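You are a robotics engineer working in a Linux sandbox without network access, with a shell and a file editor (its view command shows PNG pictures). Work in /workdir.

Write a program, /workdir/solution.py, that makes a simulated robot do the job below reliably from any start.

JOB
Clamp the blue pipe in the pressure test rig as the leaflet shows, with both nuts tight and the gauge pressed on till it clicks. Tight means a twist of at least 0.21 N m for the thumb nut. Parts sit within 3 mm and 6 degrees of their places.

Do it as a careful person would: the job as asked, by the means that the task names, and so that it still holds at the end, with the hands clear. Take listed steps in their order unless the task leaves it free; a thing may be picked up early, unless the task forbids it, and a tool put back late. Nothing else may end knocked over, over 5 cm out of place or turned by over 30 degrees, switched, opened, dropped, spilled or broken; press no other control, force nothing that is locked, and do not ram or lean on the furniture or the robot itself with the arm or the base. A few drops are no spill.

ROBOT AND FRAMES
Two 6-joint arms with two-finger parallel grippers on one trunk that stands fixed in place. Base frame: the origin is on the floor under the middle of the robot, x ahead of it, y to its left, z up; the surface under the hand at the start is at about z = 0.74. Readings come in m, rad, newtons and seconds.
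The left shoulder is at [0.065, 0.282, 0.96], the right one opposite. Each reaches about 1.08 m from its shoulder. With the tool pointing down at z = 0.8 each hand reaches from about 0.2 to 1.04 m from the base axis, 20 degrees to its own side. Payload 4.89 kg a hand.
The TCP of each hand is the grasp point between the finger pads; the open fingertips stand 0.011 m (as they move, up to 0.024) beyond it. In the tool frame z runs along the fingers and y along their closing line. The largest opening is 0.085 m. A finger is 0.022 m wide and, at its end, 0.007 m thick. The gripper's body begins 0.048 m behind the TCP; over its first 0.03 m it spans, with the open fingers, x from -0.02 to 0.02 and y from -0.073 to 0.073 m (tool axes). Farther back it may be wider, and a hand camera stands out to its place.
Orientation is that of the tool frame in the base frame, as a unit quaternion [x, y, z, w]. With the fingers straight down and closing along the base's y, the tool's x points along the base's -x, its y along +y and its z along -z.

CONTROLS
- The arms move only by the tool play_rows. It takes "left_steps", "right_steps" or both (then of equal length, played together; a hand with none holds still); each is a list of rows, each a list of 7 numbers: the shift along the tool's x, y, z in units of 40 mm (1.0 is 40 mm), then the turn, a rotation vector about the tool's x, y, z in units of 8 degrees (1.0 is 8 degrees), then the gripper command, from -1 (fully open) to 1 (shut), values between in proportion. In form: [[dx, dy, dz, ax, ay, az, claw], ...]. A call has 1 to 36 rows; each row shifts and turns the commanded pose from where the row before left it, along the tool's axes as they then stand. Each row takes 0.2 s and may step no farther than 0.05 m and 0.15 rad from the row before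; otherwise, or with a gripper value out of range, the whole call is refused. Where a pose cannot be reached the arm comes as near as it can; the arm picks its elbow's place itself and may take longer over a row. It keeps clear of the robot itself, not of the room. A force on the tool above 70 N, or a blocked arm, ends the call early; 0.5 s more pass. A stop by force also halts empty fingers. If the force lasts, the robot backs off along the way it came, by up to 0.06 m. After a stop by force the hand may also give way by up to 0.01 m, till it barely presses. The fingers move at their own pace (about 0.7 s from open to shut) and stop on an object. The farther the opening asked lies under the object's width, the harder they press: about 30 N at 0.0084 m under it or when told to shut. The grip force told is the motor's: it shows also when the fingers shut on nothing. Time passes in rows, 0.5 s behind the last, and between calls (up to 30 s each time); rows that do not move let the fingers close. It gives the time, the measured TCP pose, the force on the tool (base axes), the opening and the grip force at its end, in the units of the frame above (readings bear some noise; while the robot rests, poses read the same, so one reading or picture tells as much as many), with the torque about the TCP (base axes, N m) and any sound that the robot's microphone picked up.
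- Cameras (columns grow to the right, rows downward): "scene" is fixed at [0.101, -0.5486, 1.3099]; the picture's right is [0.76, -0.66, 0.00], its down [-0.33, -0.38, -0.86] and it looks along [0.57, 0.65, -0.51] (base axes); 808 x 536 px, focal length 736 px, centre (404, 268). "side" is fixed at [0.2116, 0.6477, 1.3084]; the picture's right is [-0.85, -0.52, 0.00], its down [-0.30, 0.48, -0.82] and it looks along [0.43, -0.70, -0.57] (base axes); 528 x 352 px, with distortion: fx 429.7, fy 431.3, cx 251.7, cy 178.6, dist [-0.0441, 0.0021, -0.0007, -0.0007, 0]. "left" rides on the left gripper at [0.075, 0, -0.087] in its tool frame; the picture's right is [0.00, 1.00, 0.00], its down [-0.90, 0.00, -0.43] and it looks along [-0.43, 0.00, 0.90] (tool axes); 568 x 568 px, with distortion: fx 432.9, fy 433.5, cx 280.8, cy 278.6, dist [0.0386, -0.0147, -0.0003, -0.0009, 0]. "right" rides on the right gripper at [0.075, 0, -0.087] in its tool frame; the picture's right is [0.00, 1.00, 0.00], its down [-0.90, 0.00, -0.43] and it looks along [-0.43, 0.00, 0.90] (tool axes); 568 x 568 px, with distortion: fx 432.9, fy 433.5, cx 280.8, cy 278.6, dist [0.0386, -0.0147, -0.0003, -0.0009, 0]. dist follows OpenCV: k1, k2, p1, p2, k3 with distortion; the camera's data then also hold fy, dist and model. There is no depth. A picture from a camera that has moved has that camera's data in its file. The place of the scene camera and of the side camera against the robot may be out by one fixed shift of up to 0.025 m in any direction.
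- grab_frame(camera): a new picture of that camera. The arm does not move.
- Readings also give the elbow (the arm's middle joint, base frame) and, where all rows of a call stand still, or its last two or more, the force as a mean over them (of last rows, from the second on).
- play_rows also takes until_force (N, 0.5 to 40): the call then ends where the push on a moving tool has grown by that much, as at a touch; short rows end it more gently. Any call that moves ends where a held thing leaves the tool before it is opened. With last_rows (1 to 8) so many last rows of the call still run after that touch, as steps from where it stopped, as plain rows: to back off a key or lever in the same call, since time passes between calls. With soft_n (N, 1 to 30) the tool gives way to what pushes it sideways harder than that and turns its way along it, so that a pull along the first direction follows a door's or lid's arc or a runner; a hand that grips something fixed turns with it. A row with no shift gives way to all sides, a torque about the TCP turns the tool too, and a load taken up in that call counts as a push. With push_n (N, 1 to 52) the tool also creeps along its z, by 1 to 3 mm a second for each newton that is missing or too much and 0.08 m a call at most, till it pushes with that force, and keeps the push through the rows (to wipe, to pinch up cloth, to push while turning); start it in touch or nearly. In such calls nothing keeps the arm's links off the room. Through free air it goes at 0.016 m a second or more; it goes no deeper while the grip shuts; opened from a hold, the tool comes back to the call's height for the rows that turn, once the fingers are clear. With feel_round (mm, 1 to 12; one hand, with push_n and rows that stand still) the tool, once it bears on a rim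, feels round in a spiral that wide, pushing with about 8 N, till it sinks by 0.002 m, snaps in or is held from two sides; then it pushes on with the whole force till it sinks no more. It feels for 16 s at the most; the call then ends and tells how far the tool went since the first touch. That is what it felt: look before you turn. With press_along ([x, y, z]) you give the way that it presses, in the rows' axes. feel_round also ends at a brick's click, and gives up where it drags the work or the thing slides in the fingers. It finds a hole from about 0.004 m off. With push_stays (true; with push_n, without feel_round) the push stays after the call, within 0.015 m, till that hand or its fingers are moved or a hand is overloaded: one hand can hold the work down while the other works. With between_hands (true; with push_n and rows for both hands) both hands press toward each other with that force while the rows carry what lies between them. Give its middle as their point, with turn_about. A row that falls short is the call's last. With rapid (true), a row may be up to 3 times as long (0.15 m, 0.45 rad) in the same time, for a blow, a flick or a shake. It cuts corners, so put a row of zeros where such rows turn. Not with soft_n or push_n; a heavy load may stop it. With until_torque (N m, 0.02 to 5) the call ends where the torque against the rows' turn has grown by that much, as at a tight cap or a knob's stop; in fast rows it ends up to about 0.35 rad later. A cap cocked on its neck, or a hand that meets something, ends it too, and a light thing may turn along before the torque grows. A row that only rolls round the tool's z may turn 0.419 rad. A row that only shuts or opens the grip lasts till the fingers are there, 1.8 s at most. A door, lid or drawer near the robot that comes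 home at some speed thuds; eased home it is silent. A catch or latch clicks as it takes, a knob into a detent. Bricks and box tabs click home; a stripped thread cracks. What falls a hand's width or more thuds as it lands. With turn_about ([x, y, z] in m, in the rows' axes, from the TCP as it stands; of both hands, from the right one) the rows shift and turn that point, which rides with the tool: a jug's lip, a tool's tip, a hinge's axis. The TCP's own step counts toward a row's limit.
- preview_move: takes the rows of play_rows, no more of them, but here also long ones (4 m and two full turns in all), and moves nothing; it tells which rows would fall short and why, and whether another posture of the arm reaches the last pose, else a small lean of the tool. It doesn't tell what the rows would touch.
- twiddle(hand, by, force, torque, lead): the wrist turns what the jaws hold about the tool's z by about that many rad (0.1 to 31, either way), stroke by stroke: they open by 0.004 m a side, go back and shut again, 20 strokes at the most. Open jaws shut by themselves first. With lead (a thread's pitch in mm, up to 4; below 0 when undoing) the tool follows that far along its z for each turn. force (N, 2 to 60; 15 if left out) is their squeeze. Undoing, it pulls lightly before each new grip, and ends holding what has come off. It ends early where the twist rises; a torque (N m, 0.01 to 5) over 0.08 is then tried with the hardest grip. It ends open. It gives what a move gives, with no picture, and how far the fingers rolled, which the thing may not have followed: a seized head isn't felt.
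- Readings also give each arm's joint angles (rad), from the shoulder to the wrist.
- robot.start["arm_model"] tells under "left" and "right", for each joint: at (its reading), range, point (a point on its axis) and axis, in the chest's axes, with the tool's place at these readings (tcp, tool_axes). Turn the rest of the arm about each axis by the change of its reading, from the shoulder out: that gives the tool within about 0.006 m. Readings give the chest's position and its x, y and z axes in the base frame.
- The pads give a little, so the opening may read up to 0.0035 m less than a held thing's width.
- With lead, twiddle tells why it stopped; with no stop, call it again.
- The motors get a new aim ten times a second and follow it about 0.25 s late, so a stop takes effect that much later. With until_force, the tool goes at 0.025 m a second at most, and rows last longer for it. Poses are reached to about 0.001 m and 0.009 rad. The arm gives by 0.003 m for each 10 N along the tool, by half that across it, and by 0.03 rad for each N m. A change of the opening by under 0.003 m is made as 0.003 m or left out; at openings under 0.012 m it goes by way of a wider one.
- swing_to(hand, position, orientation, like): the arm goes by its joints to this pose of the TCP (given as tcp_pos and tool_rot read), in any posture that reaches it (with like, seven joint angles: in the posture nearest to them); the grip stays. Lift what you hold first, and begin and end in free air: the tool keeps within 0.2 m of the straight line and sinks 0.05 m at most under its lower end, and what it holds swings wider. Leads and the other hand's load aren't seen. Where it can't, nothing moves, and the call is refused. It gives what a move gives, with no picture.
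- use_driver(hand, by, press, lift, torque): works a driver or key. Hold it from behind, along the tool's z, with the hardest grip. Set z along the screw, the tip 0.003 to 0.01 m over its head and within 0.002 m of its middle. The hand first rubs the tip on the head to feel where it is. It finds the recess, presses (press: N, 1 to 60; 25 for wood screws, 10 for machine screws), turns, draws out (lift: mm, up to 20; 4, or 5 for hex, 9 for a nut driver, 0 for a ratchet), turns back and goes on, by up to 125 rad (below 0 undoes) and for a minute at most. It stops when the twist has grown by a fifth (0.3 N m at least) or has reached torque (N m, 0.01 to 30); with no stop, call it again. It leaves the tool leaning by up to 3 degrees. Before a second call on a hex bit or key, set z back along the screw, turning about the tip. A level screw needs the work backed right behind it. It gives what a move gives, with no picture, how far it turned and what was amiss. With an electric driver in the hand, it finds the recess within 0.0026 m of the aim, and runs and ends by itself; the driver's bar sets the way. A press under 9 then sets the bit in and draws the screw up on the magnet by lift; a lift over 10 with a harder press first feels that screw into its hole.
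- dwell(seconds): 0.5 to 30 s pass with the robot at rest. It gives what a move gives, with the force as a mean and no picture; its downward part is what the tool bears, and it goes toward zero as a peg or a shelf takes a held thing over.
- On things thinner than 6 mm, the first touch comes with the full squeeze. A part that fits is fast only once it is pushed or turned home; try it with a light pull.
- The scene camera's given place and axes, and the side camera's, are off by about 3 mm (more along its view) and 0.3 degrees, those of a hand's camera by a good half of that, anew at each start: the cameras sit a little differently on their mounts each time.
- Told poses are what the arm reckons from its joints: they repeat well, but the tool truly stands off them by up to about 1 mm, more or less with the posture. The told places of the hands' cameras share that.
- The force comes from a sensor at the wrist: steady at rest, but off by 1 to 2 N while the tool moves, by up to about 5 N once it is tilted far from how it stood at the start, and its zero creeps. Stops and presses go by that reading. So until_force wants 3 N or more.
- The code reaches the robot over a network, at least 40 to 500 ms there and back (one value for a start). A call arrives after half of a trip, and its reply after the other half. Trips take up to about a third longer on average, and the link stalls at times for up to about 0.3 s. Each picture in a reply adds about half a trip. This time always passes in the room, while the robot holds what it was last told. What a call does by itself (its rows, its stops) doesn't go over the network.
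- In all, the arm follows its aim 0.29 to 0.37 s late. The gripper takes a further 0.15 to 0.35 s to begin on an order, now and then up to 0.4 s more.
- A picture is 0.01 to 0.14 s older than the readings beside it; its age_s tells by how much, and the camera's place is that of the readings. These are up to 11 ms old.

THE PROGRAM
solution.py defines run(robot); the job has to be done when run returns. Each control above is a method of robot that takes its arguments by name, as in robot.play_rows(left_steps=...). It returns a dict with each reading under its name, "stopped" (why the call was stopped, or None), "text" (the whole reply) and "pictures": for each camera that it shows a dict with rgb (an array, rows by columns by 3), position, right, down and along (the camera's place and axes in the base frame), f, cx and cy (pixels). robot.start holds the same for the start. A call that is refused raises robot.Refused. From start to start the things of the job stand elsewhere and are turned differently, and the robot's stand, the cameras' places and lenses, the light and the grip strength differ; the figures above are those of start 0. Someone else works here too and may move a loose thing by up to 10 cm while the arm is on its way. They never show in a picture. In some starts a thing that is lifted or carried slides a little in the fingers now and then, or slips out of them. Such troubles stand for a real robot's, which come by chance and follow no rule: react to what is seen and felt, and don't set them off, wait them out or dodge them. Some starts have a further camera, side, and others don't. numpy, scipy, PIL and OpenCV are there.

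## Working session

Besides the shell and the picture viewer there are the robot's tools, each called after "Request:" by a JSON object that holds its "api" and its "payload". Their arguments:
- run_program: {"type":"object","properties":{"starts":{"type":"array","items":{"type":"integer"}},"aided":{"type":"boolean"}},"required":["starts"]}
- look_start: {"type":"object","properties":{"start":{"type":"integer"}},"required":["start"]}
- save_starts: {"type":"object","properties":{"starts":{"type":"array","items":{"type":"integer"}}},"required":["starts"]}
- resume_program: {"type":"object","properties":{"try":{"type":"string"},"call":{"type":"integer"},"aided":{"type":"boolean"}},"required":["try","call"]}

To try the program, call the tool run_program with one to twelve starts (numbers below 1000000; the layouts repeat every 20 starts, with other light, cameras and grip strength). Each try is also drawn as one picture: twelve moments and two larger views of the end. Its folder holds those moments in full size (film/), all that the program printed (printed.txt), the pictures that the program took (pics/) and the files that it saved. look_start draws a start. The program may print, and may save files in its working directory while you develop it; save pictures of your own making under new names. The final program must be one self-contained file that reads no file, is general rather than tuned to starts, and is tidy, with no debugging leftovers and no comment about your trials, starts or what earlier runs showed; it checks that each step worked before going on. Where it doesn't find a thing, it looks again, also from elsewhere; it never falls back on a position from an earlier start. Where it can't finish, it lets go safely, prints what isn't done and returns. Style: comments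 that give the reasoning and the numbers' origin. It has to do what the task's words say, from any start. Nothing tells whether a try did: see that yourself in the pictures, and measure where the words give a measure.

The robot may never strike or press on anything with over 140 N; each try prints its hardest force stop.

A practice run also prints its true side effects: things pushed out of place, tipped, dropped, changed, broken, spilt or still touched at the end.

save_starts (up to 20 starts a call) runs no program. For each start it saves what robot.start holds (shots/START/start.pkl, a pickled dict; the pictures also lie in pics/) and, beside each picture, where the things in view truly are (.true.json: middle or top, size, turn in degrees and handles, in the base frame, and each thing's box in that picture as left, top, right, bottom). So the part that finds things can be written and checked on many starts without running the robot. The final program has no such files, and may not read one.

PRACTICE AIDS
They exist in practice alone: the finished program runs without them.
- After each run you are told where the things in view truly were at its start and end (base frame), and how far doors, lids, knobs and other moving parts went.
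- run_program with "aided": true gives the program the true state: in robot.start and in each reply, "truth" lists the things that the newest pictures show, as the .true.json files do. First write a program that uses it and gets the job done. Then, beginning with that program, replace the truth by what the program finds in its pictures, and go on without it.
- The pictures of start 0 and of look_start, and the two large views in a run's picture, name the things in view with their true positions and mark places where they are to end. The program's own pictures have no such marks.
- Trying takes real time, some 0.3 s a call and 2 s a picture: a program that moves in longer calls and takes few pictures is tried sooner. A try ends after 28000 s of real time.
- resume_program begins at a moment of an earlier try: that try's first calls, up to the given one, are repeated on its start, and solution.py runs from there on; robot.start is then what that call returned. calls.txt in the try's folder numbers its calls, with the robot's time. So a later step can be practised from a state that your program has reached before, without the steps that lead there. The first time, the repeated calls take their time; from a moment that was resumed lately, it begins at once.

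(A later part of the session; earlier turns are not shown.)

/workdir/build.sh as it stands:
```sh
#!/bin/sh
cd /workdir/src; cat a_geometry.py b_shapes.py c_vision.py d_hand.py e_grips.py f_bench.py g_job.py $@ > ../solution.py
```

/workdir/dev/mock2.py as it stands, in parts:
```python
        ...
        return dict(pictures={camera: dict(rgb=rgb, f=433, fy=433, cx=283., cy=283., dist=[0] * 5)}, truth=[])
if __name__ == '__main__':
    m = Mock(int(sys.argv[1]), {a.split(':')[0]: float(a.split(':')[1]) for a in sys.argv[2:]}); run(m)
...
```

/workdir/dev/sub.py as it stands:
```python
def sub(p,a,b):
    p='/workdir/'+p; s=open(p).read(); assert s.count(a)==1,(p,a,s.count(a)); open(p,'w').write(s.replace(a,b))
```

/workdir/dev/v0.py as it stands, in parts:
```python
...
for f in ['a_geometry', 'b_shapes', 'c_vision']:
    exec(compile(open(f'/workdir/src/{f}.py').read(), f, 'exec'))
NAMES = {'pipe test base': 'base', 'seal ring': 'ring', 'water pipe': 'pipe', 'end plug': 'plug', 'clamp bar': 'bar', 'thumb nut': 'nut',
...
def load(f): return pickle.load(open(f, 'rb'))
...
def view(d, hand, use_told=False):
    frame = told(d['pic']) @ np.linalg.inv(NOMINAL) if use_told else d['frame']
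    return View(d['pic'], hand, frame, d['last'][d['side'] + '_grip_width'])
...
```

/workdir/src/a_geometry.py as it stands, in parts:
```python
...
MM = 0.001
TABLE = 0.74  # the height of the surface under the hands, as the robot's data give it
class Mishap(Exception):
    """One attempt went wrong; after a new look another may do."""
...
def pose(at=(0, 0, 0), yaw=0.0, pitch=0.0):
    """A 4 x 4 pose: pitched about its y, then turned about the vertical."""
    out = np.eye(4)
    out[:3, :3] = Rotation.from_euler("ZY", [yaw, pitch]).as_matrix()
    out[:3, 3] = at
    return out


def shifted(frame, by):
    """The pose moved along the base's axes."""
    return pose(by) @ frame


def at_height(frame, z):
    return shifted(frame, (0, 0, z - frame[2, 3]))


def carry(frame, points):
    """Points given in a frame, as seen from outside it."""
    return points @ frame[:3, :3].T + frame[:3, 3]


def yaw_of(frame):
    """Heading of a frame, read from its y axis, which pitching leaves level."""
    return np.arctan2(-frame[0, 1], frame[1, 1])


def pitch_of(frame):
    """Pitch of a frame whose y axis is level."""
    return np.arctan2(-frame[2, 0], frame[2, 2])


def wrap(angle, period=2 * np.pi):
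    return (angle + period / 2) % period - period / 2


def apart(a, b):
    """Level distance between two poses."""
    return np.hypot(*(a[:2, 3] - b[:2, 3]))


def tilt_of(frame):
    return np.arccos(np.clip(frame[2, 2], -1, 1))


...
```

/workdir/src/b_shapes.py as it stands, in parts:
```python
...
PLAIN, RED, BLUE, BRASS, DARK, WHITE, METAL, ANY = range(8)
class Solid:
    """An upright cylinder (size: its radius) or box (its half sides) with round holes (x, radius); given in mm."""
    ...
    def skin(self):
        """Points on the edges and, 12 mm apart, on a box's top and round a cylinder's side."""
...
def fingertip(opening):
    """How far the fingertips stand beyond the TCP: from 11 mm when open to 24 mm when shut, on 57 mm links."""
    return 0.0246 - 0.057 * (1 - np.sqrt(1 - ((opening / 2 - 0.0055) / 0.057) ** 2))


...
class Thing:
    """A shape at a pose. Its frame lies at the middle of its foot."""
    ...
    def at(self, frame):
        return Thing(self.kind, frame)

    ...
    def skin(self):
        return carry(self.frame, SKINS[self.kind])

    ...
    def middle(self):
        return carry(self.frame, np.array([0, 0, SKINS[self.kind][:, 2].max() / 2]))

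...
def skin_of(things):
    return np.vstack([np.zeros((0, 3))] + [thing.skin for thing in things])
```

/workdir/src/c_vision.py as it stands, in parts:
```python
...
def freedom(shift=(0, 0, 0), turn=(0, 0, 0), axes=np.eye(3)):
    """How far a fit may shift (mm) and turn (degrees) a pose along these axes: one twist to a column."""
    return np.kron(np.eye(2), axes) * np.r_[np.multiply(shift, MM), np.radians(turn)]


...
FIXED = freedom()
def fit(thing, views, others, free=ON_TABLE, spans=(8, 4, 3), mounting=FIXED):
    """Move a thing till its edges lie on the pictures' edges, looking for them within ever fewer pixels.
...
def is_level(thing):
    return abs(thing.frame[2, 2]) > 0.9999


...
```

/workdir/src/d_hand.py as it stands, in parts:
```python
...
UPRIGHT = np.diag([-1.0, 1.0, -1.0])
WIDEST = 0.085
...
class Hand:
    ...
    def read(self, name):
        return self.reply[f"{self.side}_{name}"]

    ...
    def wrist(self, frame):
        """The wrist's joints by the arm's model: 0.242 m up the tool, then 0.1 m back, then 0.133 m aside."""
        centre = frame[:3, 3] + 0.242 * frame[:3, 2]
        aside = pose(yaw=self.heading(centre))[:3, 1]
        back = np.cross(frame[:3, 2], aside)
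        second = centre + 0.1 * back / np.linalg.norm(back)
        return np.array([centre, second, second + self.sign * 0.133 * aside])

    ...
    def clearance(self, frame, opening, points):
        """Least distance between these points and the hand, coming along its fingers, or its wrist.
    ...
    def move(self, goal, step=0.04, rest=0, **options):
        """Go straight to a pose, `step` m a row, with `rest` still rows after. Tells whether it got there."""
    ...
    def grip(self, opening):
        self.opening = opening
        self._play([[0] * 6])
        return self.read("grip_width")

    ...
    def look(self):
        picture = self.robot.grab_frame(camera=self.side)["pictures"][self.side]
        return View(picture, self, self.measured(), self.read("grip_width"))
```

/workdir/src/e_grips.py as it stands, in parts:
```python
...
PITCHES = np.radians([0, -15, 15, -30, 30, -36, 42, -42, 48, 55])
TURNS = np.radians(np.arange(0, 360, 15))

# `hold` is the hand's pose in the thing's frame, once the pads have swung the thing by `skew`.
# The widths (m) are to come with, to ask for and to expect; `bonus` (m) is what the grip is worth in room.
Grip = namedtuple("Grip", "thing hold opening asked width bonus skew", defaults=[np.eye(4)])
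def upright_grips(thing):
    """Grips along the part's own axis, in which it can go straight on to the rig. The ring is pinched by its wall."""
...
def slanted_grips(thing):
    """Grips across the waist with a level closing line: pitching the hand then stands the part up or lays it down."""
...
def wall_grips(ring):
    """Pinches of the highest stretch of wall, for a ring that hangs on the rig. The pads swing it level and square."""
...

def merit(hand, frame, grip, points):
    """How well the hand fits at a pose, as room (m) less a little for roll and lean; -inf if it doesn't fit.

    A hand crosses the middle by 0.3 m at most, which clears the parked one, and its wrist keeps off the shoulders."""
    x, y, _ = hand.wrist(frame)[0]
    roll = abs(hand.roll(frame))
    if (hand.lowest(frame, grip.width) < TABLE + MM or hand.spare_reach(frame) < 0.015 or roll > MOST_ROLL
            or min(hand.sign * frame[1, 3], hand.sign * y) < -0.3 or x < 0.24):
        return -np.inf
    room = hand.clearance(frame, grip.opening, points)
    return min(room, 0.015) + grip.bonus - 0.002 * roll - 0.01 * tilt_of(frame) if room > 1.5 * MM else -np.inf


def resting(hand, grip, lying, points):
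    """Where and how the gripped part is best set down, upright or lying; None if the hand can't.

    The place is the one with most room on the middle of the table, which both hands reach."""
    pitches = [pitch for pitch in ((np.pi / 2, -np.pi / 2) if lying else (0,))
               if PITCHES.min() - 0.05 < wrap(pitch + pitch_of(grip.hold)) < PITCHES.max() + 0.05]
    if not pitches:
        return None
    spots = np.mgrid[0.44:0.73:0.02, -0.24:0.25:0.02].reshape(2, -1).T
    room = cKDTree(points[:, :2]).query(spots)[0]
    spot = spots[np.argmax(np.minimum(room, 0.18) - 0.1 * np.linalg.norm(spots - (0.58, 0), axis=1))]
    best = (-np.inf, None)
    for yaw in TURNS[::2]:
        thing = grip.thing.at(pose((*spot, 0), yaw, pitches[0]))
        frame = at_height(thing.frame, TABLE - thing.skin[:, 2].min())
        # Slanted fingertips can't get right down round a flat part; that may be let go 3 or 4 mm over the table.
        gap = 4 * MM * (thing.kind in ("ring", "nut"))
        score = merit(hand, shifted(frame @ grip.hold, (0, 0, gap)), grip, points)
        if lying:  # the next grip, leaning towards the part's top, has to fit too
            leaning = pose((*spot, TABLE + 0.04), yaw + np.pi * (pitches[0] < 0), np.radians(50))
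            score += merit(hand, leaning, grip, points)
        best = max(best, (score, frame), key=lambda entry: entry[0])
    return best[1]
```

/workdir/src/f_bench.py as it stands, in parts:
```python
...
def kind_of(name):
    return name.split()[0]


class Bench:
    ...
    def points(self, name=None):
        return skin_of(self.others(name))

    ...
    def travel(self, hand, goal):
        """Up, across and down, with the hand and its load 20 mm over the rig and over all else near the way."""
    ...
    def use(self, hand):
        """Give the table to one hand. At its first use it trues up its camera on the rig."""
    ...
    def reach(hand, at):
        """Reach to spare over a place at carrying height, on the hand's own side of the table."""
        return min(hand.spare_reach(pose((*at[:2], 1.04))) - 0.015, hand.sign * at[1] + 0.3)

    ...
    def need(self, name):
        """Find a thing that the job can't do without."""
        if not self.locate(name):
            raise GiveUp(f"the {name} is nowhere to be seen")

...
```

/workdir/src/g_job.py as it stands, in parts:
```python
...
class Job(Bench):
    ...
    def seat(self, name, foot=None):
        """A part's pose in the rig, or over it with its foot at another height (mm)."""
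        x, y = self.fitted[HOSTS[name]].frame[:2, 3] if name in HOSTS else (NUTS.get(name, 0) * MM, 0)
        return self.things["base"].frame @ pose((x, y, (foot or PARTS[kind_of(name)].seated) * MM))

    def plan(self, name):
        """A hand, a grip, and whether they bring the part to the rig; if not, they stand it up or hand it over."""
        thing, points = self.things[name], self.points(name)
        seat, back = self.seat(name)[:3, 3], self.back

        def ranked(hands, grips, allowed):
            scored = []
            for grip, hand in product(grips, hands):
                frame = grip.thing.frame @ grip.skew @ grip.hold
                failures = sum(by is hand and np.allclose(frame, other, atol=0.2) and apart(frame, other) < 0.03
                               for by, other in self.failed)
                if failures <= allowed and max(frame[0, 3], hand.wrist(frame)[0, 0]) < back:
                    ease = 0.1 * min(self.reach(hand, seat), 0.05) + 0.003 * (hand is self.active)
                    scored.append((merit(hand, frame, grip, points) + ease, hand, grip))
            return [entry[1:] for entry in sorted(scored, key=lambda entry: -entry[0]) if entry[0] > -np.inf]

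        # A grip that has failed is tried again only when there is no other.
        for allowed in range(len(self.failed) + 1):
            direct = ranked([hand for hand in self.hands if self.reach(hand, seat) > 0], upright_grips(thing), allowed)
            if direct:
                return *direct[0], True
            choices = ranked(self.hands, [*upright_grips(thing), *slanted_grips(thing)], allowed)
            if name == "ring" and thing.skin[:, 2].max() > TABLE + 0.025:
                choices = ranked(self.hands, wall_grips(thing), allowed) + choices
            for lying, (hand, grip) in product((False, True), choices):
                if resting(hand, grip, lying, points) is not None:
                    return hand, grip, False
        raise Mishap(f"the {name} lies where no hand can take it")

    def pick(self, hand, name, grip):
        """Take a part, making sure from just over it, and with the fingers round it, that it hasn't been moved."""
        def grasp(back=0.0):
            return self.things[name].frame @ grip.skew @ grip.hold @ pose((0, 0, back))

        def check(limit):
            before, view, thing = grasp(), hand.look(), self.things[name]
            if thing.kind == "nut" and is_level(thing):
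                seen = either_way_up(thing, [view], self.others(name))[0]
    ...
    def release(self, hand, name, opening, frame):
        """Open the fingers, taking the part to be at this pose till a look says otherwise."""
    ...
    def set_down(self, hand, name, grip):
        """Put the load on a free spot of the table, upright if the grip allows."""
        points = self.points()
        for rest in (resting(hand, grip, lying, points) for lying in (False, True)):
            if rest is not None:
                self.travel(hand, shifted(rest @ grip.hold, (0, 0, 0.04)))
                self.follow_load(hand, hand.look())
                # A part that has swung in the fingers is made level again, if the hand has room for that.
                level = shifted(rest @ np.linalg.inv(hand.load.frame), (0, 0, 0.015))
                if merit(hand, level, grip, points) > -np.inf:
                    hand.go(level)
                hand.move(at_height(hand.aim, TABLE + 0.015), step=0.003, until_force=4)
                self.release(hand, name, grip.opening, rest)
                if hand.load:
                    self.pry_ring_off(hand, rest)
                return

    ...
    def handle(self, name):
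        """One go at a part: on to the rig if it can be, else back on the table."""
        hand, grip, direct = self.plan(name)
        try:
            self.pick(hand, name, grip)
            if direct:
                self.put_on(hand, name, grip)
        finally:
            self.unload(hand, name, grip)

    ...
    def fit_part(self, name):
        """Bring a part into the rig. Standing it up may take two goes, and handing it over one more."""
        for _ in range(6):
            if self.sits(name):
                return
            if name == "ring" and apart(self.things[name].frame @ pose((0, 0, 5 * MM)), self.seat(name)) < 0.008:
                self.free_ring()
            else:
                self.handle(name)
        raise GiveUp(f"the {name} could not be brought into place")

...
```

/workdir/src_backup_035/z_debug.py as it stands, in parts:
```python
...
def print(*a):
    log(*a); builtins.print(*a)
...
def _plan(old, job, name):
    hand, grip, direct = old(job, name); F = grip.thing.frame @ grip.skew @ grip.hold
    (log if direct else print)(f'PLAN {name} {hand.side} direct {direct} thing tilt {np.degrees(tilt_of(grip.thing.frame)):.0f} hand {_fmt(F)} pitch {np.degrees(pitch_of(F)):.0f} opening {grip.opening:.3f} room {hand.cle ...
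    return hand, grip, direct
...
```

View /workdir/runs/046_start72/film.png

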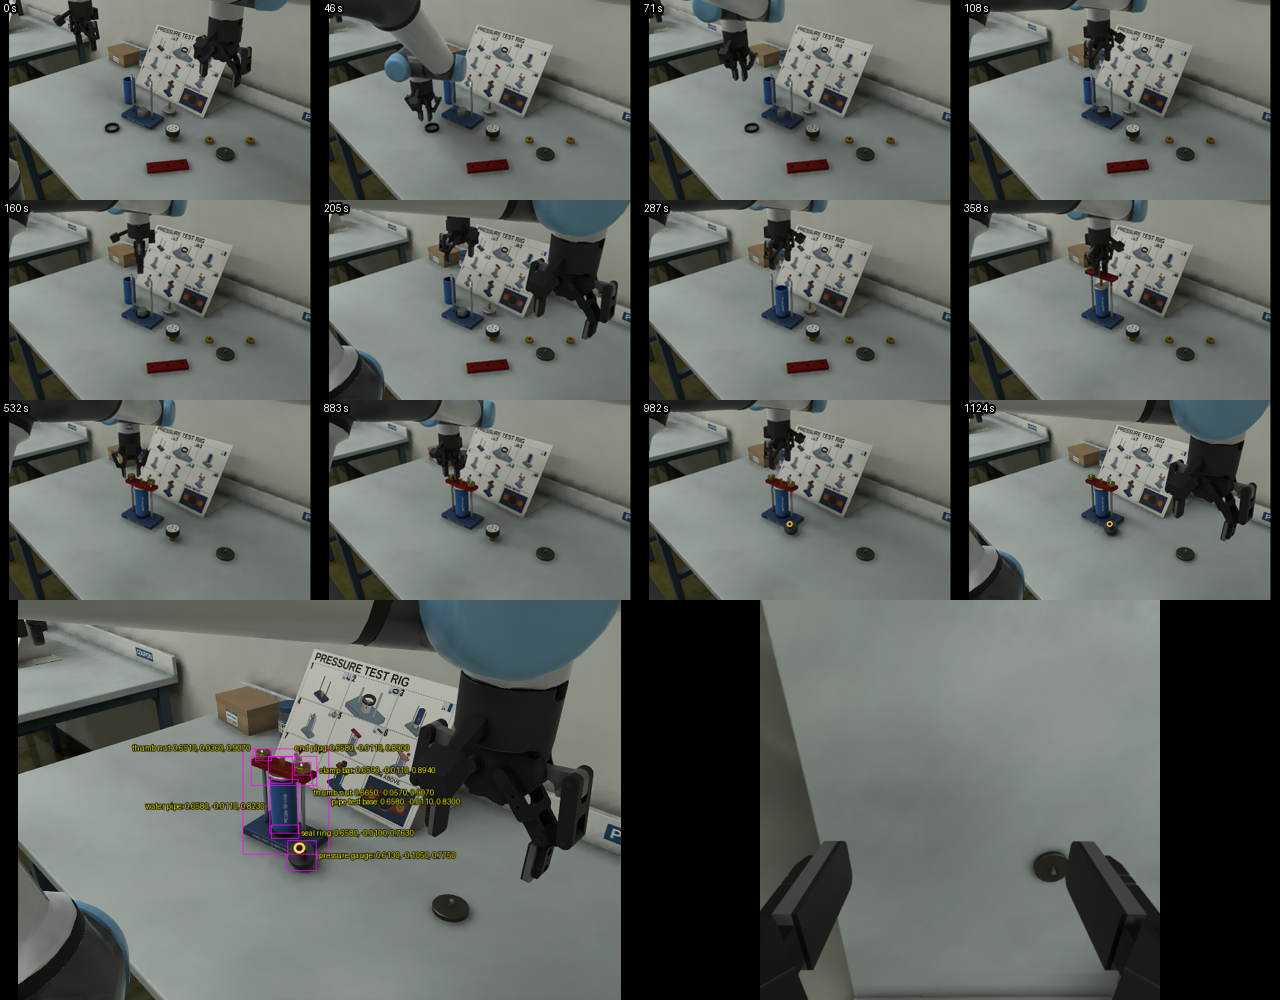

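```bash
cd /workdir; ls runs/046_start72/pics | grep -E "(left|right).png" | tail -62 | tr '\n' ' '; grep grab runs/046_start72/calls.txt | awk '{printf "%s:%s ", $1, $2}' | tail -c 700; python3 - <<'E'
import cv2, numpy as np, glob
fs = sorted(glob.glob('/workdir/runs/046_start72/pics/*_right.png') + glob.glob('/workdir/runs/046_start72/pics/*_left.png'))[-45:-33]
ims=[]
for f in fs:
    im = cv2.resize(cv2.imread(f), (380, 380)); cv2.putText(im, f.split('/')[-1], (2,14), 0, .5, (0,255,255)); ims.append(im)
cv2.imwrite('/workdir/tmp/a.png', np.vstack([np.hstack(ims[i:i+4]) for i in range(0,len(ims),4)]))
E
```

```text
434_right.png 436_right.png 440_right.png 443_right.png 451_right.png 453_right.png 455_right.png 457_right.png 459_right.png 461_right.png 463_right.png 465_right.png 467_right.png 469_right.png 471_right.png 474_right.png 476_right.png 478_right.png 480_right.png 482_right.png 484_right.png 486_right.png 488_right.png 490_right.png 492_right.png 494_right.png 496_right.png 498_right.png 500_right.png 502_right.png 504_right.png 506_right.png 508_right.png 511_right.png 513_right.png 515_right.png 517_right.png 519_right.png 521_right.png 523_right.png 525_right.png 527_right.png 529_right.png 531_right.png 533_right.png 535_right.png 537_right.png 539_right.png 541_right.png 543_right.png 545_right.png 547_right.png 550_right.png 552_right.png 554_right.png 556_right.png 558_right.png 560_right.png 562_right.png 564_right.png 566_right.png 568_right.png 46:805.2 356:841.5 366:864.3 376:887.2 386:910.3 388:913.1 392:918.7 395:922.0 402:932.9 404:935.9 406:939.1 408:942.1 410:946.9 412:955.2 414:958.2 416:963.0 418:973.0 420:975.9 422:979.1 424:982.1 426:985.2 428:988.2 430:990.9 432:994.0 434:997.2 436:1000.2 438:1003.2 440:1006.3 442:1009.1 444:1012.1 446:1015.4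 448:1018.4 450:1021.4 452:1024.4 454:1027.2 456:1030.2 458:1033.4 460:1036.4 462:1039.4 464:1042.4 466:1045.2 468:1048.2 470:1051.5 472:1054.5 474:1057.5 476:1060.5 478:1063.5 480:1066.3 482:1069.6 484:1072.6 486:1075.6 488:1078.6 490:1081.4 492:1084.5 494:1087.7 496:1090.5 498:1093.5 500:1096.5 502:1099.3 504:1102.3 506:1105.6 508:1108.6 510:1111.6 512:1114.7 514:1117.5 516:1120.5 
```

View /workdir/tmp/a.png

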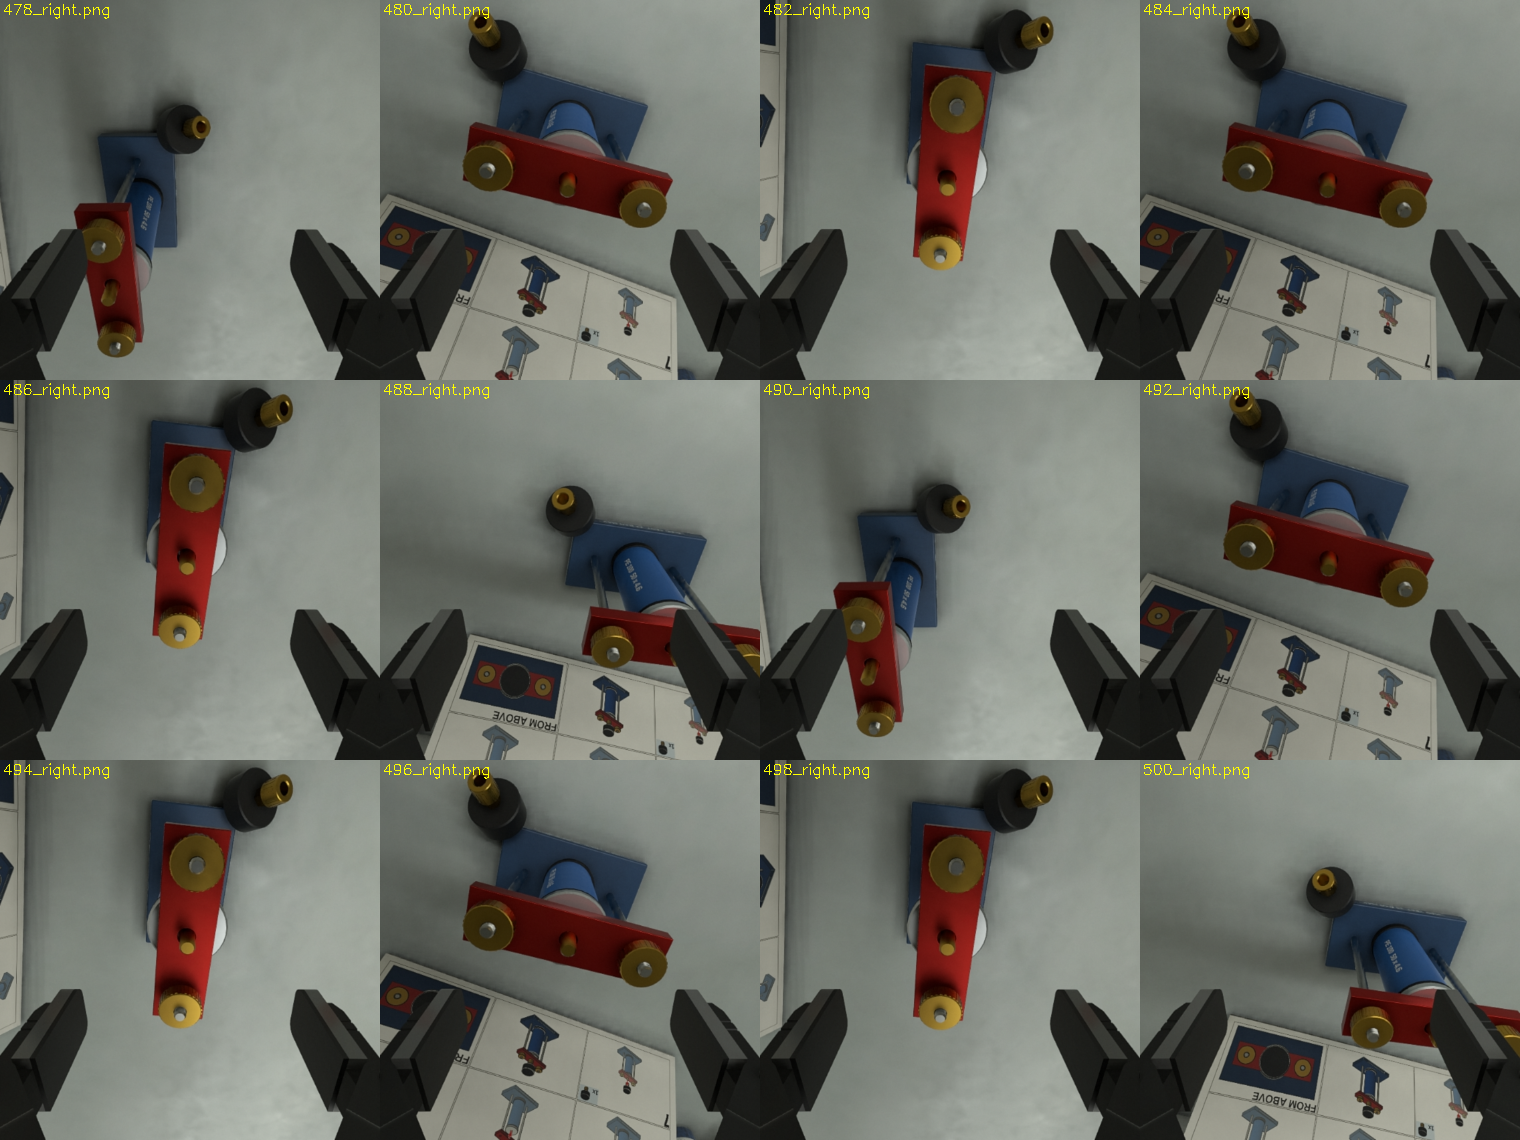

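```bash
cd /workdir; ls dev; python3 - <<'E'
exec(open('dev/sub.py').read())
sub('src/e_grips.py', '''TURNS = np.radians(np.arange(0, 360, 15))
''', '''TURNS = np.radians(np.arange(0, 360, 15))
# Pitches in which to set a part down, best first: upright, lying, and upside down, which just gets it into the open.
RESTS = ((0,), (np.pi / 2, -np.pi / 2), (np.pi,))
''')
sub('src/e_grips.py', '''def resting(hand, grip, lying, points):
    """Where and how the gripped part is best set down, upright or lying; None if the hand can't.
''', '''def resting(hand, grip, pitches, points):
    """Where and how the gripped part is best set down in one of these pitches; None if the hand can't.
''')
sub('src/e_grips.py', '''    pitches = [pitch for pitch in ((np.pi / 2, -np.pi / 2) if lying else (0,))
               if PITCHES.min() - 0.05 < wrap(pitch + pitch_of(grip.hold)) < PITCHES.max() + 0.05]
''', '''    pitches = [pitch for pitch in pitches
               if PITCHES.min() - 0.05 < wrap(pitch + pitch_of(grip.hold)) < PITCHES.max() + 0.05]
''')
sub('src/e_grips.py', '''        if lying:  # the next grip, leaning towards the part's top, has to fit too
''', '''        if not is_level(thing):  # the next grip, leaning towards the part's top, has to fit too
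''')
sub('src/g_job.py', '''            for lying, (hand, grip) in product((False, True), choices):
                if resting(hand, grip, lying, points) is not None:
''', '''            for pitches, (hand, grip) in product(RESTS, choices):
                if resting(hand, grip, pitches, points) is not None:
''')
sub('src/g_job.py', '''(resting(hand, grip, lying, points) for lying in (False, True))''', '''(resting(hand, grip, pitches, points) for pitches in RESTS)''')
sub('src/g_job.py', '''        """Bring a part into the rig. Standing it up may take two goes, and handing it over one more."""
        for _ in range(6):
''', '''        """Bring a part into the rig. Standing it up may take three goes, and handing it over one more."""
        for _ in range(7):
''')
E
cat > dev/mc.py <<'E'
"""Monte Carlo: fallen parts near the rig, does plan() find anything?"""
import sys, pickle, glob, time
src = ''.join(open(f'/workdir/src/{f}.py').read() for f in 'a_geometry b_shapes c_vision d_hand e_grips f_bench g_job'.split())
exec(compile(src, 'sol', 'exec'))
from multiprocessing import Pool
class R: start = pickle.load(open(sorted(glob.glob('/workdir/shots/*/start.pkl'))[0], 'rb'))
ORDER = ["ring", "pipe", "plug", "bar", "nut 1", "nut 2", "gauge"]
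STATES = [pickle.load(open(sorted(glob.glob(r + '/s01[89]*.pkl'))[0], 'rb'))['things'] for r in sorted(glob.glob('/workdir/runs/02[0-9]_start*')) if glob.glob(r + '/s01[89]*.pkl')]
STATES = [s for s in STATES if len(s) >= 9]
LIE = dict(ring=[0], pipe=[0, 90], plug=[0, 118, 62], bar=[0], nut=[0, 180, 90], gauge=[180, 90, 60, 155])
def one(seed):
    rng = np.random.default_rng(seed); job = Job(R)
    job.things = {k: Thing(*v) for k, v in STATES[rng.integers(len(STATES))].items()}
    name = ORDER[seed % 7]
    for k in ORDER[:ORDER.index(name)]:
        job.things.pop(k, None); job.fitted[k] = Thing(kind_of(k), np.linalg.inv(job.things['base'].frame) @ job.seat(k))
    job.things.pop(name, None); kind = kind_of(name); pts = cKDTree(job.points()); B = job.things['base'].frame
    for _ in range(1000):
        tilt = rng.choice(LIE[kind]); at = rng.uniform(-1, 1, 2) * (0.14, 0.11)
        t = Thing(kind, pose((0, 0, 0), rng.uniform(-np.pi, np.pi), np.radians(tilt)))
        on = abs(at[0]) < 0.072 and abs(at[1]) < 0.04
        t = t.at(shifted(t.frame, np.r_[carry(B, np.r_[at, 0])[:2] - t.middle[:2], TABLE + 0.0185 * on - t.skin[:, 2].min()]))
        local = carry(np.linalg.inv(B), t.skin)
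        inside = (abs(local[:, 0]) < 0.075) & (abs(local[:, 1]) < 0.042) & (local[:, 2] < 0.018) | (np.hypot(*local[:, :2].T) < 0.027) | (np.hypot(abs(local[:, 0]) - 0.047, local[:, 1]) < 0.006)
        others = skin_of(job.others('base'))
        if not inside.any() and cKDTree(others).query(t.skin)[0].min() > 0.008: break
    job.things[name] = t; gap = pts.query(t.skin)[0].min()
    t0 = time.time()
    try: hand, grip, direct = job.plan(name); r = 'direct' if direct else next(str(i) for i, p in enumerate(RESTS) if resting(hand, grip, p, job.points(name)) is not None)
    except Mishap: r = 'NONE'
    return kind, int(tilt), bool(on), r, (at * 1000).round().tolist(), round(np.degrees(wrap(yaw_of(t.frame) - yaw_of(B)))), B[:2, 3].round(2).tolist(), round(time.time() - t0, 1), seed
if __name__ == '__main__':
    from collections import Counter
    with Pool() as p: out = p.map(one, range(int(sys.argv[1])), 4)
    C = {}
    for o in out: C.setdefault(o[:3], Counter())[o[3]] += 1
    for k in sorted(C): print(k, dict(C[k]))
    for o in [o for o in out if o[3] == 'NONE'][:40]: print(o)
    print('max time', max(o[7] for o in out))
E
nproc; time OMP_NUM_THREADS=1 python3 dev/mc.py 700
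```

```text
drops.py
e1.py
e10.py
e2.py
e3.py
e4.py
e5.py
e6.py
e7.py
e8.py
e9.py
lg.py
lib0.py
lib1.py
mkresume.py
mock.py
mock2.py
mont.py
mount_check.py
nuts.py
p0.py
rect.py
show.py
sub.py
tl.py
v0.py
v1.py
2
('bar', 0, False) {'0': 6, 'NONE': 15, 'direct': 75}
('bar', 0, True) {'NONE': 4}
('gauge', 60, False) {'0': 13, '1': 6}
('gauge', 90, False) {'1': 7, '0': 15}
('gauge', 90, True) {'0': 1}
('gauge', 155, False) {'1': 22, '2': 6}
('gauge', 155, True) {'NONE': 2}
('gauge', 180, False) {'1': 28}
('nut', 0, False) {'direct': 54, '0': 10}
('nut', 0, True) {'0': 4}
('nut', 90, False) {'0': 22, '1': 33, 'NONE': 7}
('nut', 90, True) {'NONE': 3, '0': 3, '1': 1}
('nut', 180, False) {'1': 55, '2': 4, 'NONE': 3}
('nut', 180, True) {'1': 1}
('pipe', 0, False) {'direct': 63}
('pipe', 0, True) {'direct': 4}
('pipe', 90, False) {'1': 6, '0': 27}
('plug', 0, False) {'direct': 24, '0': 1}
('plug', 0, True) {'0': 1}
('plug', 62, False) {'1': 12, '0': 27, 'NONE': 1}
('plug', 62, True) {'0': 1}
('plug', 118, False) {'1': 32}
('plug', 118, True) {'NONE': 1}
('ring', 0, False) {'direct': 93}
('ring', 0, True) {'direct': 6, '0': 1}
('bar', 0, False, 'NONE', [71.0, 72.0], -7, [0.51, 0.07], 0.2, 10)
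('nut', 90, True, 'NONE', [71.0, -8.0], 92, [0.46, -0.14], 0.2, 47)
('bar', 0, False, 'NONE', [-20.0, -69.0], 177, [0.67, 0.1], 0.2, 87)
('bar', 0, False, 'NONE', [108.0, -43.0], 67, [0.49, -0.36], 0.2, 94)
('nut', 90, True, 'NONE', [65.0, 11.0], -58, [0.47, -0.03], 0.3, 96)
('bar', 0, False, 'NONE', [-97.0, -49.0], -80, [0.63, 0.02], 0.2, 150)
('bar', 0, False, 'NONE', [119.0, -91.0], -102, [0.49, -0.36], 0.2, 157)
('bar', 0, False, 'NONE', [-76.0, 65.0], -147, [0.51, 0.07], 0.2, 171)
('gauge', 155, True, 'NONE', [64.0, -33.0], 46, [0.66, -0.03], 0.2, 216)
('bar', 0, False, 'NONE', [97.0, 42.0], 122, [0.67, 0.1], 0.2, 241)
('bar', 0, False, 'NONE', [124.0, -63.0], 118, [0.66, -0.01], 0.2, 255)
('nut', 180, False, 'NONE', [95.0, -4.0], -108, [0.63, -0.07], 1.0, 270)
('nut', 90, False, 'NONE', [97.0, 23.0], -78, [0.66, -0.03], 0.2, 271)
('bar', 0, True, 'NONE', [53.0, -32.0], 36, [0.63, 0.02], 0.5, 276)
('nut', 90, False, 'NONE', [-103.0, -48.0], -71, [0.63, 0.02], 0.2, 278)
('bar', 0, False, 'NONE', [-36.0, 75.0], -160, [0.51, 0.07], 0.2, 283)
('nut', 90, False, 'NONE', [56.0, -66.0], -24, [0.64, -0.05], 0.2, 320)
('nut', 90, False, 'NONE', [93.0, 12.0], 35, [0.64, -0.05], 0.2, 333)
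('gauge', 155, True, 'NONE', [-52.0, -39.0], 168, [0.51, 0.07], 0.2, 335)
('nut', 90, False, 'NONE', [18.0, 61.0], -43, [0.49, -0.36], 0.1, 340)
('nut', 180, False, 'NONE', [-4.0, -67.0], 177, [0.68, 0.12], 1.1, 361)
('nut', 90, True, 'NONE', [-34.0, -40.0], 137, [0.46, -0.14], 0.3, 369)
('bar', 0, False, 'NONE', [21.0, 79.0], 7, [0.46, -0.14], 0.2, 374)
('bar', 0, True, 'NONE', [-63.0, -32.0], 127, [0.47, -0.12], 0.6, 458)
('bar', 0, False, 'NONE', [-93.0, 47.0], -131, [0.61, 0.18], 0.2, 465)
('bar', 0, True, 'NONE', [54.0, 29.0], 133, [0.47, -0.12], 0.5, 472)
('bar', 0, False, 'NONE', [-9.0, 71.0], 9, [0.49, -0.36], 0.2, 500)
('bar', 0, False, 'NONE', [85.0, -74.0], 44, [0.61, 0.18], 0.2, 514)
('bar', 0, False, 'NONE', [-29.0, 70.0], 180, [0.47, -0.03], 0.2, 521)
('plug', 62, False, 'NONE', [122.0, 75.0], 158, [0.61, 0.18], 0.3, 527)
('bar', 0, True, 'NONE', [-66.0, 21.0], -135, [0.67, 0.1], 0.5, 528)
('nut', 180, False, 'NONE', [-94.0, 17.0], 36, [0.67, 0.1], 1.1, 558)
('nut', 90, False, 'NONE', [-28.0, 60.0], 180, [0.4, 0.05], 0.2, 635)
('nut', 90, False, 'NONE', [87.0, -48.0], 76, [0.63, 0.02], 0.2, 649)
('bar', 0, False, 'NONE', [40.0, 61.0], -3, [0.67, 0.1], 0.2, 668)
('plug', 118, True, 'NONE', [67.0, 35.0], -44, [0.49, -0.36], 0.1, 674)
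max time 8.2
real	2m13.711s
user	4m23.141s
sys	0m0.268s
```

```bash
cd /workdir; python3 - <<'E'
exec(open('dev/sub.py').read())
sub('src/e_grips.py', '''def merit(hand, frame, grip, points):''', '''def presses(thing):
    """Not grips, but poses with the shut fingertips on the part's top."""
    top = (*thing.middle[:2], thing.skin[:, 2].max())
    for turn, pitch in product(TURNS, PITCHES):
        yield Grip(thing, np.linalg.inv(thing.frame) @ pose(top, turn, pitch) @ pose((0, 0, fingertip(0))), 0, 0, 0, 0)


def merit(hand, frame, grip, points):''')
old = open('src/g_job.py').read()
a = old.index('    def plan(self, name):'); b = old.index('    def pick(self, hand, name, grip):')
new = '''    def ranked(self, name, hands, grips, allowed):
        """The hands and grips that have room and have failed no more often than allowed, best first."""
        points, seat, back, scored = self.points(name), self.seat(name)[:3, 3], self.back, []
        for grip, hand in product(grips, hands):
            frame = grip.thing.frame @ grip.skew @ grip.hold
            failures = sum(by is hand and np.allclose(frame, other, atol=0.2) and apart(frame, other) < 0.03
                           for by, other in self.failed)
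            if failures <= allowed and max(frame[0, 3], hand.wrist(frame)[0, 0]) < back:
                ease = 0.1 * min(self.reach(hand, seat), 0.05) + 0.003 * (hand is self.active)
                scored.append((merit(hand, frame, grip, points) + ease, hand, grip))
        return [entry[1:] for entry in sorted(scored, key=lambda entry: -entry[0]) if entry[0] > -np.inf]

    def plan(self, name):
        """A hand, a grip, and what they are good for: to "fit" the part, to "put" it down better, or to "drag" it."""
        thing, points = self.things[name], self.points(name)
        reaching = [hand for hand in self.hands if self.reach(hand, self.seat(name)[:3, 3]) > 0]
        # A grip that has failed is tried again only when there is no other.
        for allowed in range(len(self.failed) + 1):
            for hand, grip in self.ranked(name, reaching, upright_grips(thing), allowed):
                return hand, grip, "fit"
            choices = self.ranked(name, self.hands, [*upright_grips(thing), *slanted_grips(thing)], allowed)
            if name == "ring" and thing.skin[:, 2].max() > TABLE + 0.025:
                choices = self.ranked(name, self.hands, wall_grips(thing), allowed) + choices
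            for pitches, (hand, grip) in product(RESTS, choices):
                if resting(hand, grip, pitches, points) is not None:
                    return hand, grip, "put"
        # Only a part that is down by the plate can be dragged; a higher one hangs on the rig.
        if thing.skin[:, 2].min() < TABLE + 0.025:
            for hand, grip in self.ranked(name, self.hands, presses(thing), len(self.failed)):
                return hand, grip, "drag"
        raise Mishap(f"the {name} lies where no hand can take it")

    def drag(self, hand, name, grip):
        """Bear on a part that leaves no room for a grip, and draw it 5 cm towards the open."""
        frame, points = grip.thing.frame @ grip.hold, self.points(name)
        tree, skin = cKDTree(points), grip.thing.skin

        def room(way):
            return sum(min(tree.query(skin + share * way)[0].min(), hand.clearance(shifted(frame, share * way), 0, points))
                       for share in (0.2, 0.5, 1))

        way = max((0.05 * pose(yaw=turn)[:3, 0] for turn in TURNS), key=room)
        self.use(hand)
        hand.grip(0)
        self.travel(hand, frame @ pose((0, 0, 0.03)))
        hand.move(frame @ pose((0, 0, -0.015)), step=0.003, until_force=4)
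        # The fingertips have more friction than the table, so a light push is enough.
        hand.move(shifted(hand.aim, way), step=0.003, push_n=5, press_along=(UPRIGHT @ -hand.aim[2, :3]).tolist())
        self.things[name] = grip.thing.at(shifted(grip.thing.frame, way))

'''
open('src/g_job.py', 'w').write(old[:a] + new + old[b:])
sub('src/g_job.py', '''        hand, grip, direct = self.plan(name)
        try:
            self.pick(hand, name, grip)
            if direct:
''', '''        hand, grip, use = self.plan(name)
        if use == "drag":
            return self.drag(hand, name, grip)
        try:
            self.pick(hand, name, grip)
            if use == "fit":
''')
sub('src/z_debug.py', "(log if direct else print)", "(log if direct == 'fit' else print)")
sub('dev/mc.py', "r = 'direct' if direct else next(", "r = direct if direct != 'put' else next(")
E
time OMP_NUM_THREADS=1 python3 dev/mc.py 700; cat dev/drops.py | head -30
```

```text
('bar', 0, False) {'0': 6, 'drag': 15, 'fit': 75}
('bar', 0, True) {'drag': 4}
('gauge', 60, False) {'0': 13, '1': 6}
('gauge', 90, False) {'1': 7, '0': 15}
('gauge', 90, True) {'0': 1}
('gauge', 155, False) {'1': 22, '2': 6}
('gauge', 155, True) {'drag': 2}
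('gauge', 180, False) {'1': 28}
('nut', 0, False) {'fit': 54, '0': 10}
('nut', 0, True) {'0': 4}
('nut', 90, False) {'0': 22, '1': 33, 'drag': 7}
('nut', 90, True) {'drag': 3, '0': 3, '1': 1}
('nut', 180, False) {'1': 55, '2': 4, 'drag': 3}
('nut', 180, True) {'1': 1}
('pipe', 0, False) {'fit': 63}
('pipe', 0, True) {'fit': 4}
('pipe', 90, False) {'1': 6, '0': 27}
('plug', 0, False) {'fit': 24, '0': 1}
('plug', 0, True) {'0': 1}
('plug', 62, False) {'1': 12, '0': 27, 'drag': 1}
('plug', 62, True) {'0': 1}
('plug', 118, False) {'1': 32}
('plug', 118, True) {'drag': 1}
('ring', 0, False) {'fit': 93}
('ring', 0, True) {'fit': 6, '0': 1}
max time 7.7


def run(robot):
    job = Job(robot)
    job.survey(); job.variant = 'C'
    PARTS['ring'] = (28.4, 22, 0, 8, 42, 46, 6)
    rng = np.random.default_rng(int(job.things['base'].frame[0, 3] * 1e4))
    out = []
    for name in ['nut 1', 'gauge', 'plug', 'nut 2', 'ring', 'pipe', 'bar']:
        try:
            hand = job.choose(name); job.use(hand); job.study_rig(hand); job.pick(hand, name)
        except Failed as why:
            out.append(f'{name}:skip'); continue
        hang = -hand.held[1][2, 3]
        share = rng.uniform(-0.5, 0.8)
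        hand.move(hand.within_reach(at_height(hand.aim, TOP + 0.02 + hang + min(share, 0) * 0.3)), 0.025)
        job.look(hand, f'lifted {name}')
        goal = shifted(hand.aim, max(share, 0) * (job.things['base'].frame - hand.aim)[:3, 3] * (1, 1, 0))
        hand.move(hand.within_reach(goal), 0.025)
        hand.opening = min(WIDEST, hand.read('grip_width') + 0.008)
        on = (job.things['base'].frame - hand.aim)[:3, 3] * (1, 1, 0); on *= 0.04 / np.linalg.norm(on)
        hand.move(hand.within_reach(shifted(hand.aim, on * (share > 0) + (0, 0, 0.04 * (share <= 0)))), 0.01)
        at = hand.aim; hand.held = None
        hand.grip(WIDEST); robot.dwell(seconds=3)
        job.travel(hand, at_height(at, 1.08)); job.look(hand, f'lost {name}')
        for turn in (0, 1.2 * hand.sign):
            p = job.things[name].frame[:3, 3]
            if p[2] < 0.7: break
            job.travel(hand, pose((min(p[0], 0.78), p[1], 0.98), hand.heading(p) + turn)); job.look(hand, f'fallen {name}')
        p = job.things[name].frame
real	2m17.587s
user	4m30.644s
sys	0m0.374s
```

```bash
cd /workdir; python3 - <<'E'
exec(open('dev/sub.py').read())
sub('src/g_job.py', '''            return sum(min(tree.query(skin + share * way)[0].min(), hand.clearance(shifted(frame, share * way), 0, points))
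                       for share in (0.2, 0.5, 1))
''', '''            return sum(min(tree.query(skin + by)[0].min(), hand.clearance(shifted(frame, by), 0, points))
                       for by in np.outer((0.2, 0.5, 1), way))
''')
E
cat > src/z_exp.py <<'E'

def _where(job, name):
    job.need(name); t = job.things[name]
    return f"{(carry(np.linalg.inv(job.things['base'].frame), t.middle) / MM).round()} tilt {np.degrees(tilt_of(t.frame)):.0f}"

def _place(job, name, at, pitch, yaw):
    """put the part at this place beside the rig, then shove it up to the plate"""
    thing = job.things[name]; pts = job.points(name); B = job.things['base'].frame
    grips = list(upright_grips(thing)) if pitch == 0 else list(slanted_grips(thing))
    for hand, grip in job.ranked(name, job.hands, grips, 9):
        for y in yaw:
            t = grip.thing.at(B @ pose((*at, 0), y, pitch)); F = at_height(t.frame, TABLE - (t.skin[:, 2].min() - t.frame[2, 3]))
            if merit(hand, shifted(F @ grip.hold, (0, 0, .004)), grip, pts) > -np.inf and abs(pitch_of(F @ grip.hold)) < 1:
                job.pick(hand, name, grip); job.travel(hand, shifted(F @ grip.hold, (0, 0, 0.04)))
                hand.move(at_height(hand.aim, TABLE + 0.015), step=0.003, until_force=4); job.release(hand, name, grip.opening, F)
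                return True
    print('no place', name)

def _shove(job, name, way):
    job.need(name); hand, grip = job.ranked(name, job.hands, presses(job.things[name]), 9)[0]; frame = grip.thing.frame @ grip.hold
    job.use(hand); hand.grip(0); job.travel(hand, frame @ pose((0, 0, 0.03)))
    hand.move(frame @ pose((0, 0, -0.015)), step=0.003, until_force=4)
    way = job.things['base'].frame[:3, :3] @ way
    hand.move(shifted(hand.aim, way), step=0.003, push_n=5, press_along=(UPRIGHT @ -hand.aim[2, :3]).tolist())
    job.things[name] = grip.thing.at(shifted(grip.thing.frame, way))

def _force_drag(job, name):
    a = _where(job, name); hand, grip = job.ranked(name, job.hands, presses(job.things[name]), 9)[0]
    job.drag(hand, name, grip); print('DRAG', name, a, '->', _where(job, name), f'pitch {np.degrees(pitch_of(hand.aim)):.0f}')

def _test(job):
    B = job.things['base'].frame; tree = cKDTree(job.points('base'))
    side = max((1, -1), key=lambda s: tree.query(carry(B, np.array([[x, s * .085, 0] for x in (-.06, 0, .06)])))[0].min())
    if _place(job, 'bar', (0, side * 0.09), 0, (0, np.pi)):
        _shove(job, 'bar', np.array([0, -side * 0.027, 0])); print('bar', _where(job, 'bar'))
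        job.handle('bar'); print('bar', _where(job, 'bar'), job.plan('bar')[2])
    _force_drag(job, 'nut 1')
    for name in ('nut 2', 'gauge', 'plug'):
        tree = cKDTree(job.points(name)); spots = [(x, y) for x in (-.14, 0, .14) for y in (-.12, 0, .12)]
        at = max(spots, key=lambda s: min(.05, tree.query(carry(B, np.r_[s, 0.02]))[0]) - .01 * carry(B, np.r_[s, 0])[0])
        if _place(job, name, at, np.pi / 2, TURNS[::2]): _force_drag(job, name)
Job.steps = lambda job: [('s', job.survey), ('t', partial(_test, job))]
Job.persist = lambda job, step: step()
E
./build.sh z_debug.py z_exp.py
```

```text
(no output)
```

Request:
{"api": "run_program", "payload": {"starts": [11,15], "aided": true}}

```text
start 11: the program ran to its end; ended at 62 s after 32 calls; force stops 0; side effects: none; picture: runs/047_start11/film.png
truly, at the start (base frame, m): pipe test base middle [0.465, -0.028, 0.83], turned 55.0 degrees; seal ring middle [0.652, -0.073, 0.745], turned -136.0 degrees; water pipe middle [0.742, 0.256, 0.795], turned -110.0 degrees; end plug middle [0.563, 0.126, 0.766], turned 42.0 degrees; clamp bar middle [0.397, -0.212, 0.746], turned 105.0 degrees; thumb nut middle [0.494, -0.254, 0.747], turned -40.0 degrees; thumb nut middle [0.727, -0.018, 0.747], turned 25.0 degrees; pressure gauge middle [0.609, -0.243, 0.765], turned 113.0 degrees; gauge holder middle [0.66, -0.36, 0.751], turned -90.0 degrees; leaflet middle [0.896, -0.006, 0.873], turned -89.0 degrees
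truly, at the end (base frame, m): pipe test base middle [0.465, -0.028, 0.83], turned 55.0 degrees; seal ring middle [0.652, -0.073, 0.745], turned -136.0 degrees; water pipe middle [0.742, 0.256, 0.795], turned -110.0 degrees; end plug middle [0.563, 0.126, 0.766], turned 42.0 degrees; clamp bar middle [0.396, -0.212, 0.746], turned 105.0 degrees; thumb nut middle [0.494, -0.254, 0.747], turned -40.0 degrees; thumb nut middle [0.727, -0.018, 0.747], turned 25.0 degrees; pressure gauge middle [0.609, -0.243, 0.765], turned 113.0 degrees; gauge holder middle [0.66, -0.36, 0.751], turned -90.0 degrees
Stopped: the bar has slipped. Not done: t.
Not parked: the bar has slipped.
turns cpu 8

start 15: the program ran to its end; ended at 247 s after 113 calls; force stops 0; side effects: none; picture: runs/047_start15/film.png
truly, at the start (base frame, m): pipe test base middle [0.466, -0.12, 0.83], turned 155.0 degrees; seal ring middle [0.7, 0.151, 0.745], turned 117.0 degrees; water pipe middle [0.602, 0.093, 0.795], turned 7.0 degrees; end plug middle [0.642, -0.034, 0.766], turned 166.0 degrees; clamp bar middle [0.514, -0.297, 0.746], turned 45.0 degrees; thumb nut middle [0.751, -0.307, 0.747], turned -52.0 degrees; thumb nut middle [0.682, -0.178, 0.747], turned -90.0 degrees; pressure gauge middle [0.489, -0.439, 0.765], turned 112.0 degrees; gauge holder middle [0.66, -0.36, 0.751], turned -90.0 degrees
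truly, at the end (base frame, m): pipe test base middle [0.466, -0.12, 0.83], turned 155.0 degrees; seal ring middle [0.7, 0.151, 0.745], turned 117.0 degrees; water pipe middle [0.602, 0.093, 0.795], turned 7.0 degrees; end plug middle [0.642, -0.034, 0.766], turned 166.0 degrees; clamp bar middle [0.506, -0.015, 0.746], turned -24.0 degrees; thumb nut middle [0.267, -0.217, 0.754], turned 59.0 degrees; thumb nut middle [0.723, -0.202, 0.747], turned -90.0 degrees; pressure gauge middle [0.489, -0.439, 0.765], turned 112.0 degrees; gauge holder middle [0.66, -0.36, 0.751], turned -90.0 degrees
bar [ 1. 64.  6.] tilt 0
PLAN bar right direct drag thing tilt 0 hand [ 0.4941 -0.0629  0.7761] yaw -30 tilt 0.0 pitch -0 opening 0.000 room 0.014 bonus 0.000
bar [ -8. 111.   6.] tilt 0 fit
DRAG nut 1 [219.  39.   7.] tilt 0 -> [268.  36.   7.] tilt 0 pitch 0
DRAG nut 2 [-135. -120.   13.] tilt 95 -> [-138. -173.   14.] tilt 90 pitch -0
Stopped: 'plug'. Not done: t.
turns cpu 17
```

```bash
cd /workdir; ls -d runs/*start{12,32,52} 2>/dev/null; ls runs/020_start32/s*.pkl | tail -8; cat > src/z_exp.py <<'E'

def _pads(job):
    for hand in job.hands:
        hand.mount = pose((-0.075, 0, 0.087), 0, np.radians(180 - 25.5)) @ pose(yaw=np.pi / 2); hand.calibrated = False
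        hand.grip(WIDEST); view = hand.look()
        view.fingers = [Solid(ANY, 24, 60, (20, 30), (0, y)) for y in (-60, 60)]
        fit(Thing("pads", view.frame), [view], [], FIXED, (24, 12, 6, 3, 3), freedom((2, 2, 2)))
    job.active = job.hands[1]
    job.things['gauge'] = Thing('gauge', pose((0.62, -0.1, TABLE)))
_steps2 = Job.steps
Job.steps = lambda job: [('pads', partial(_pads, job))] + list(_steps2(job))
E
```

```text
runs/016_start12
runs/020_start32
runs/028_start52
runs/020_start32/s074_look_down-turn_nut.pkl
runs/020_start32/s075_look_down-locate.pkl
runs/020_start32/s076_check-pick.pkl
runs/020_start32/s077_check-pick.pkl
runs/020_start32/s078_check_load-put_on.pkl
runs/020_start32/s079_check_load-put_on.pkl
runs/020_start32/s080_look_down-locate.pkl
runs/020_start32/s081_look_down-locate.pkl
```

```bash
cd /workdir; python3 dev/mkresume.py 020_start32 74 8 8 z_exp.py
```

```text
['base', 'leaflet', 'gauge', 'holder'] ['ring', 'pipe', 'plug', 'bar', 'nut 1', 'nut 2'] right {'left': 3, 'right': 3}
```

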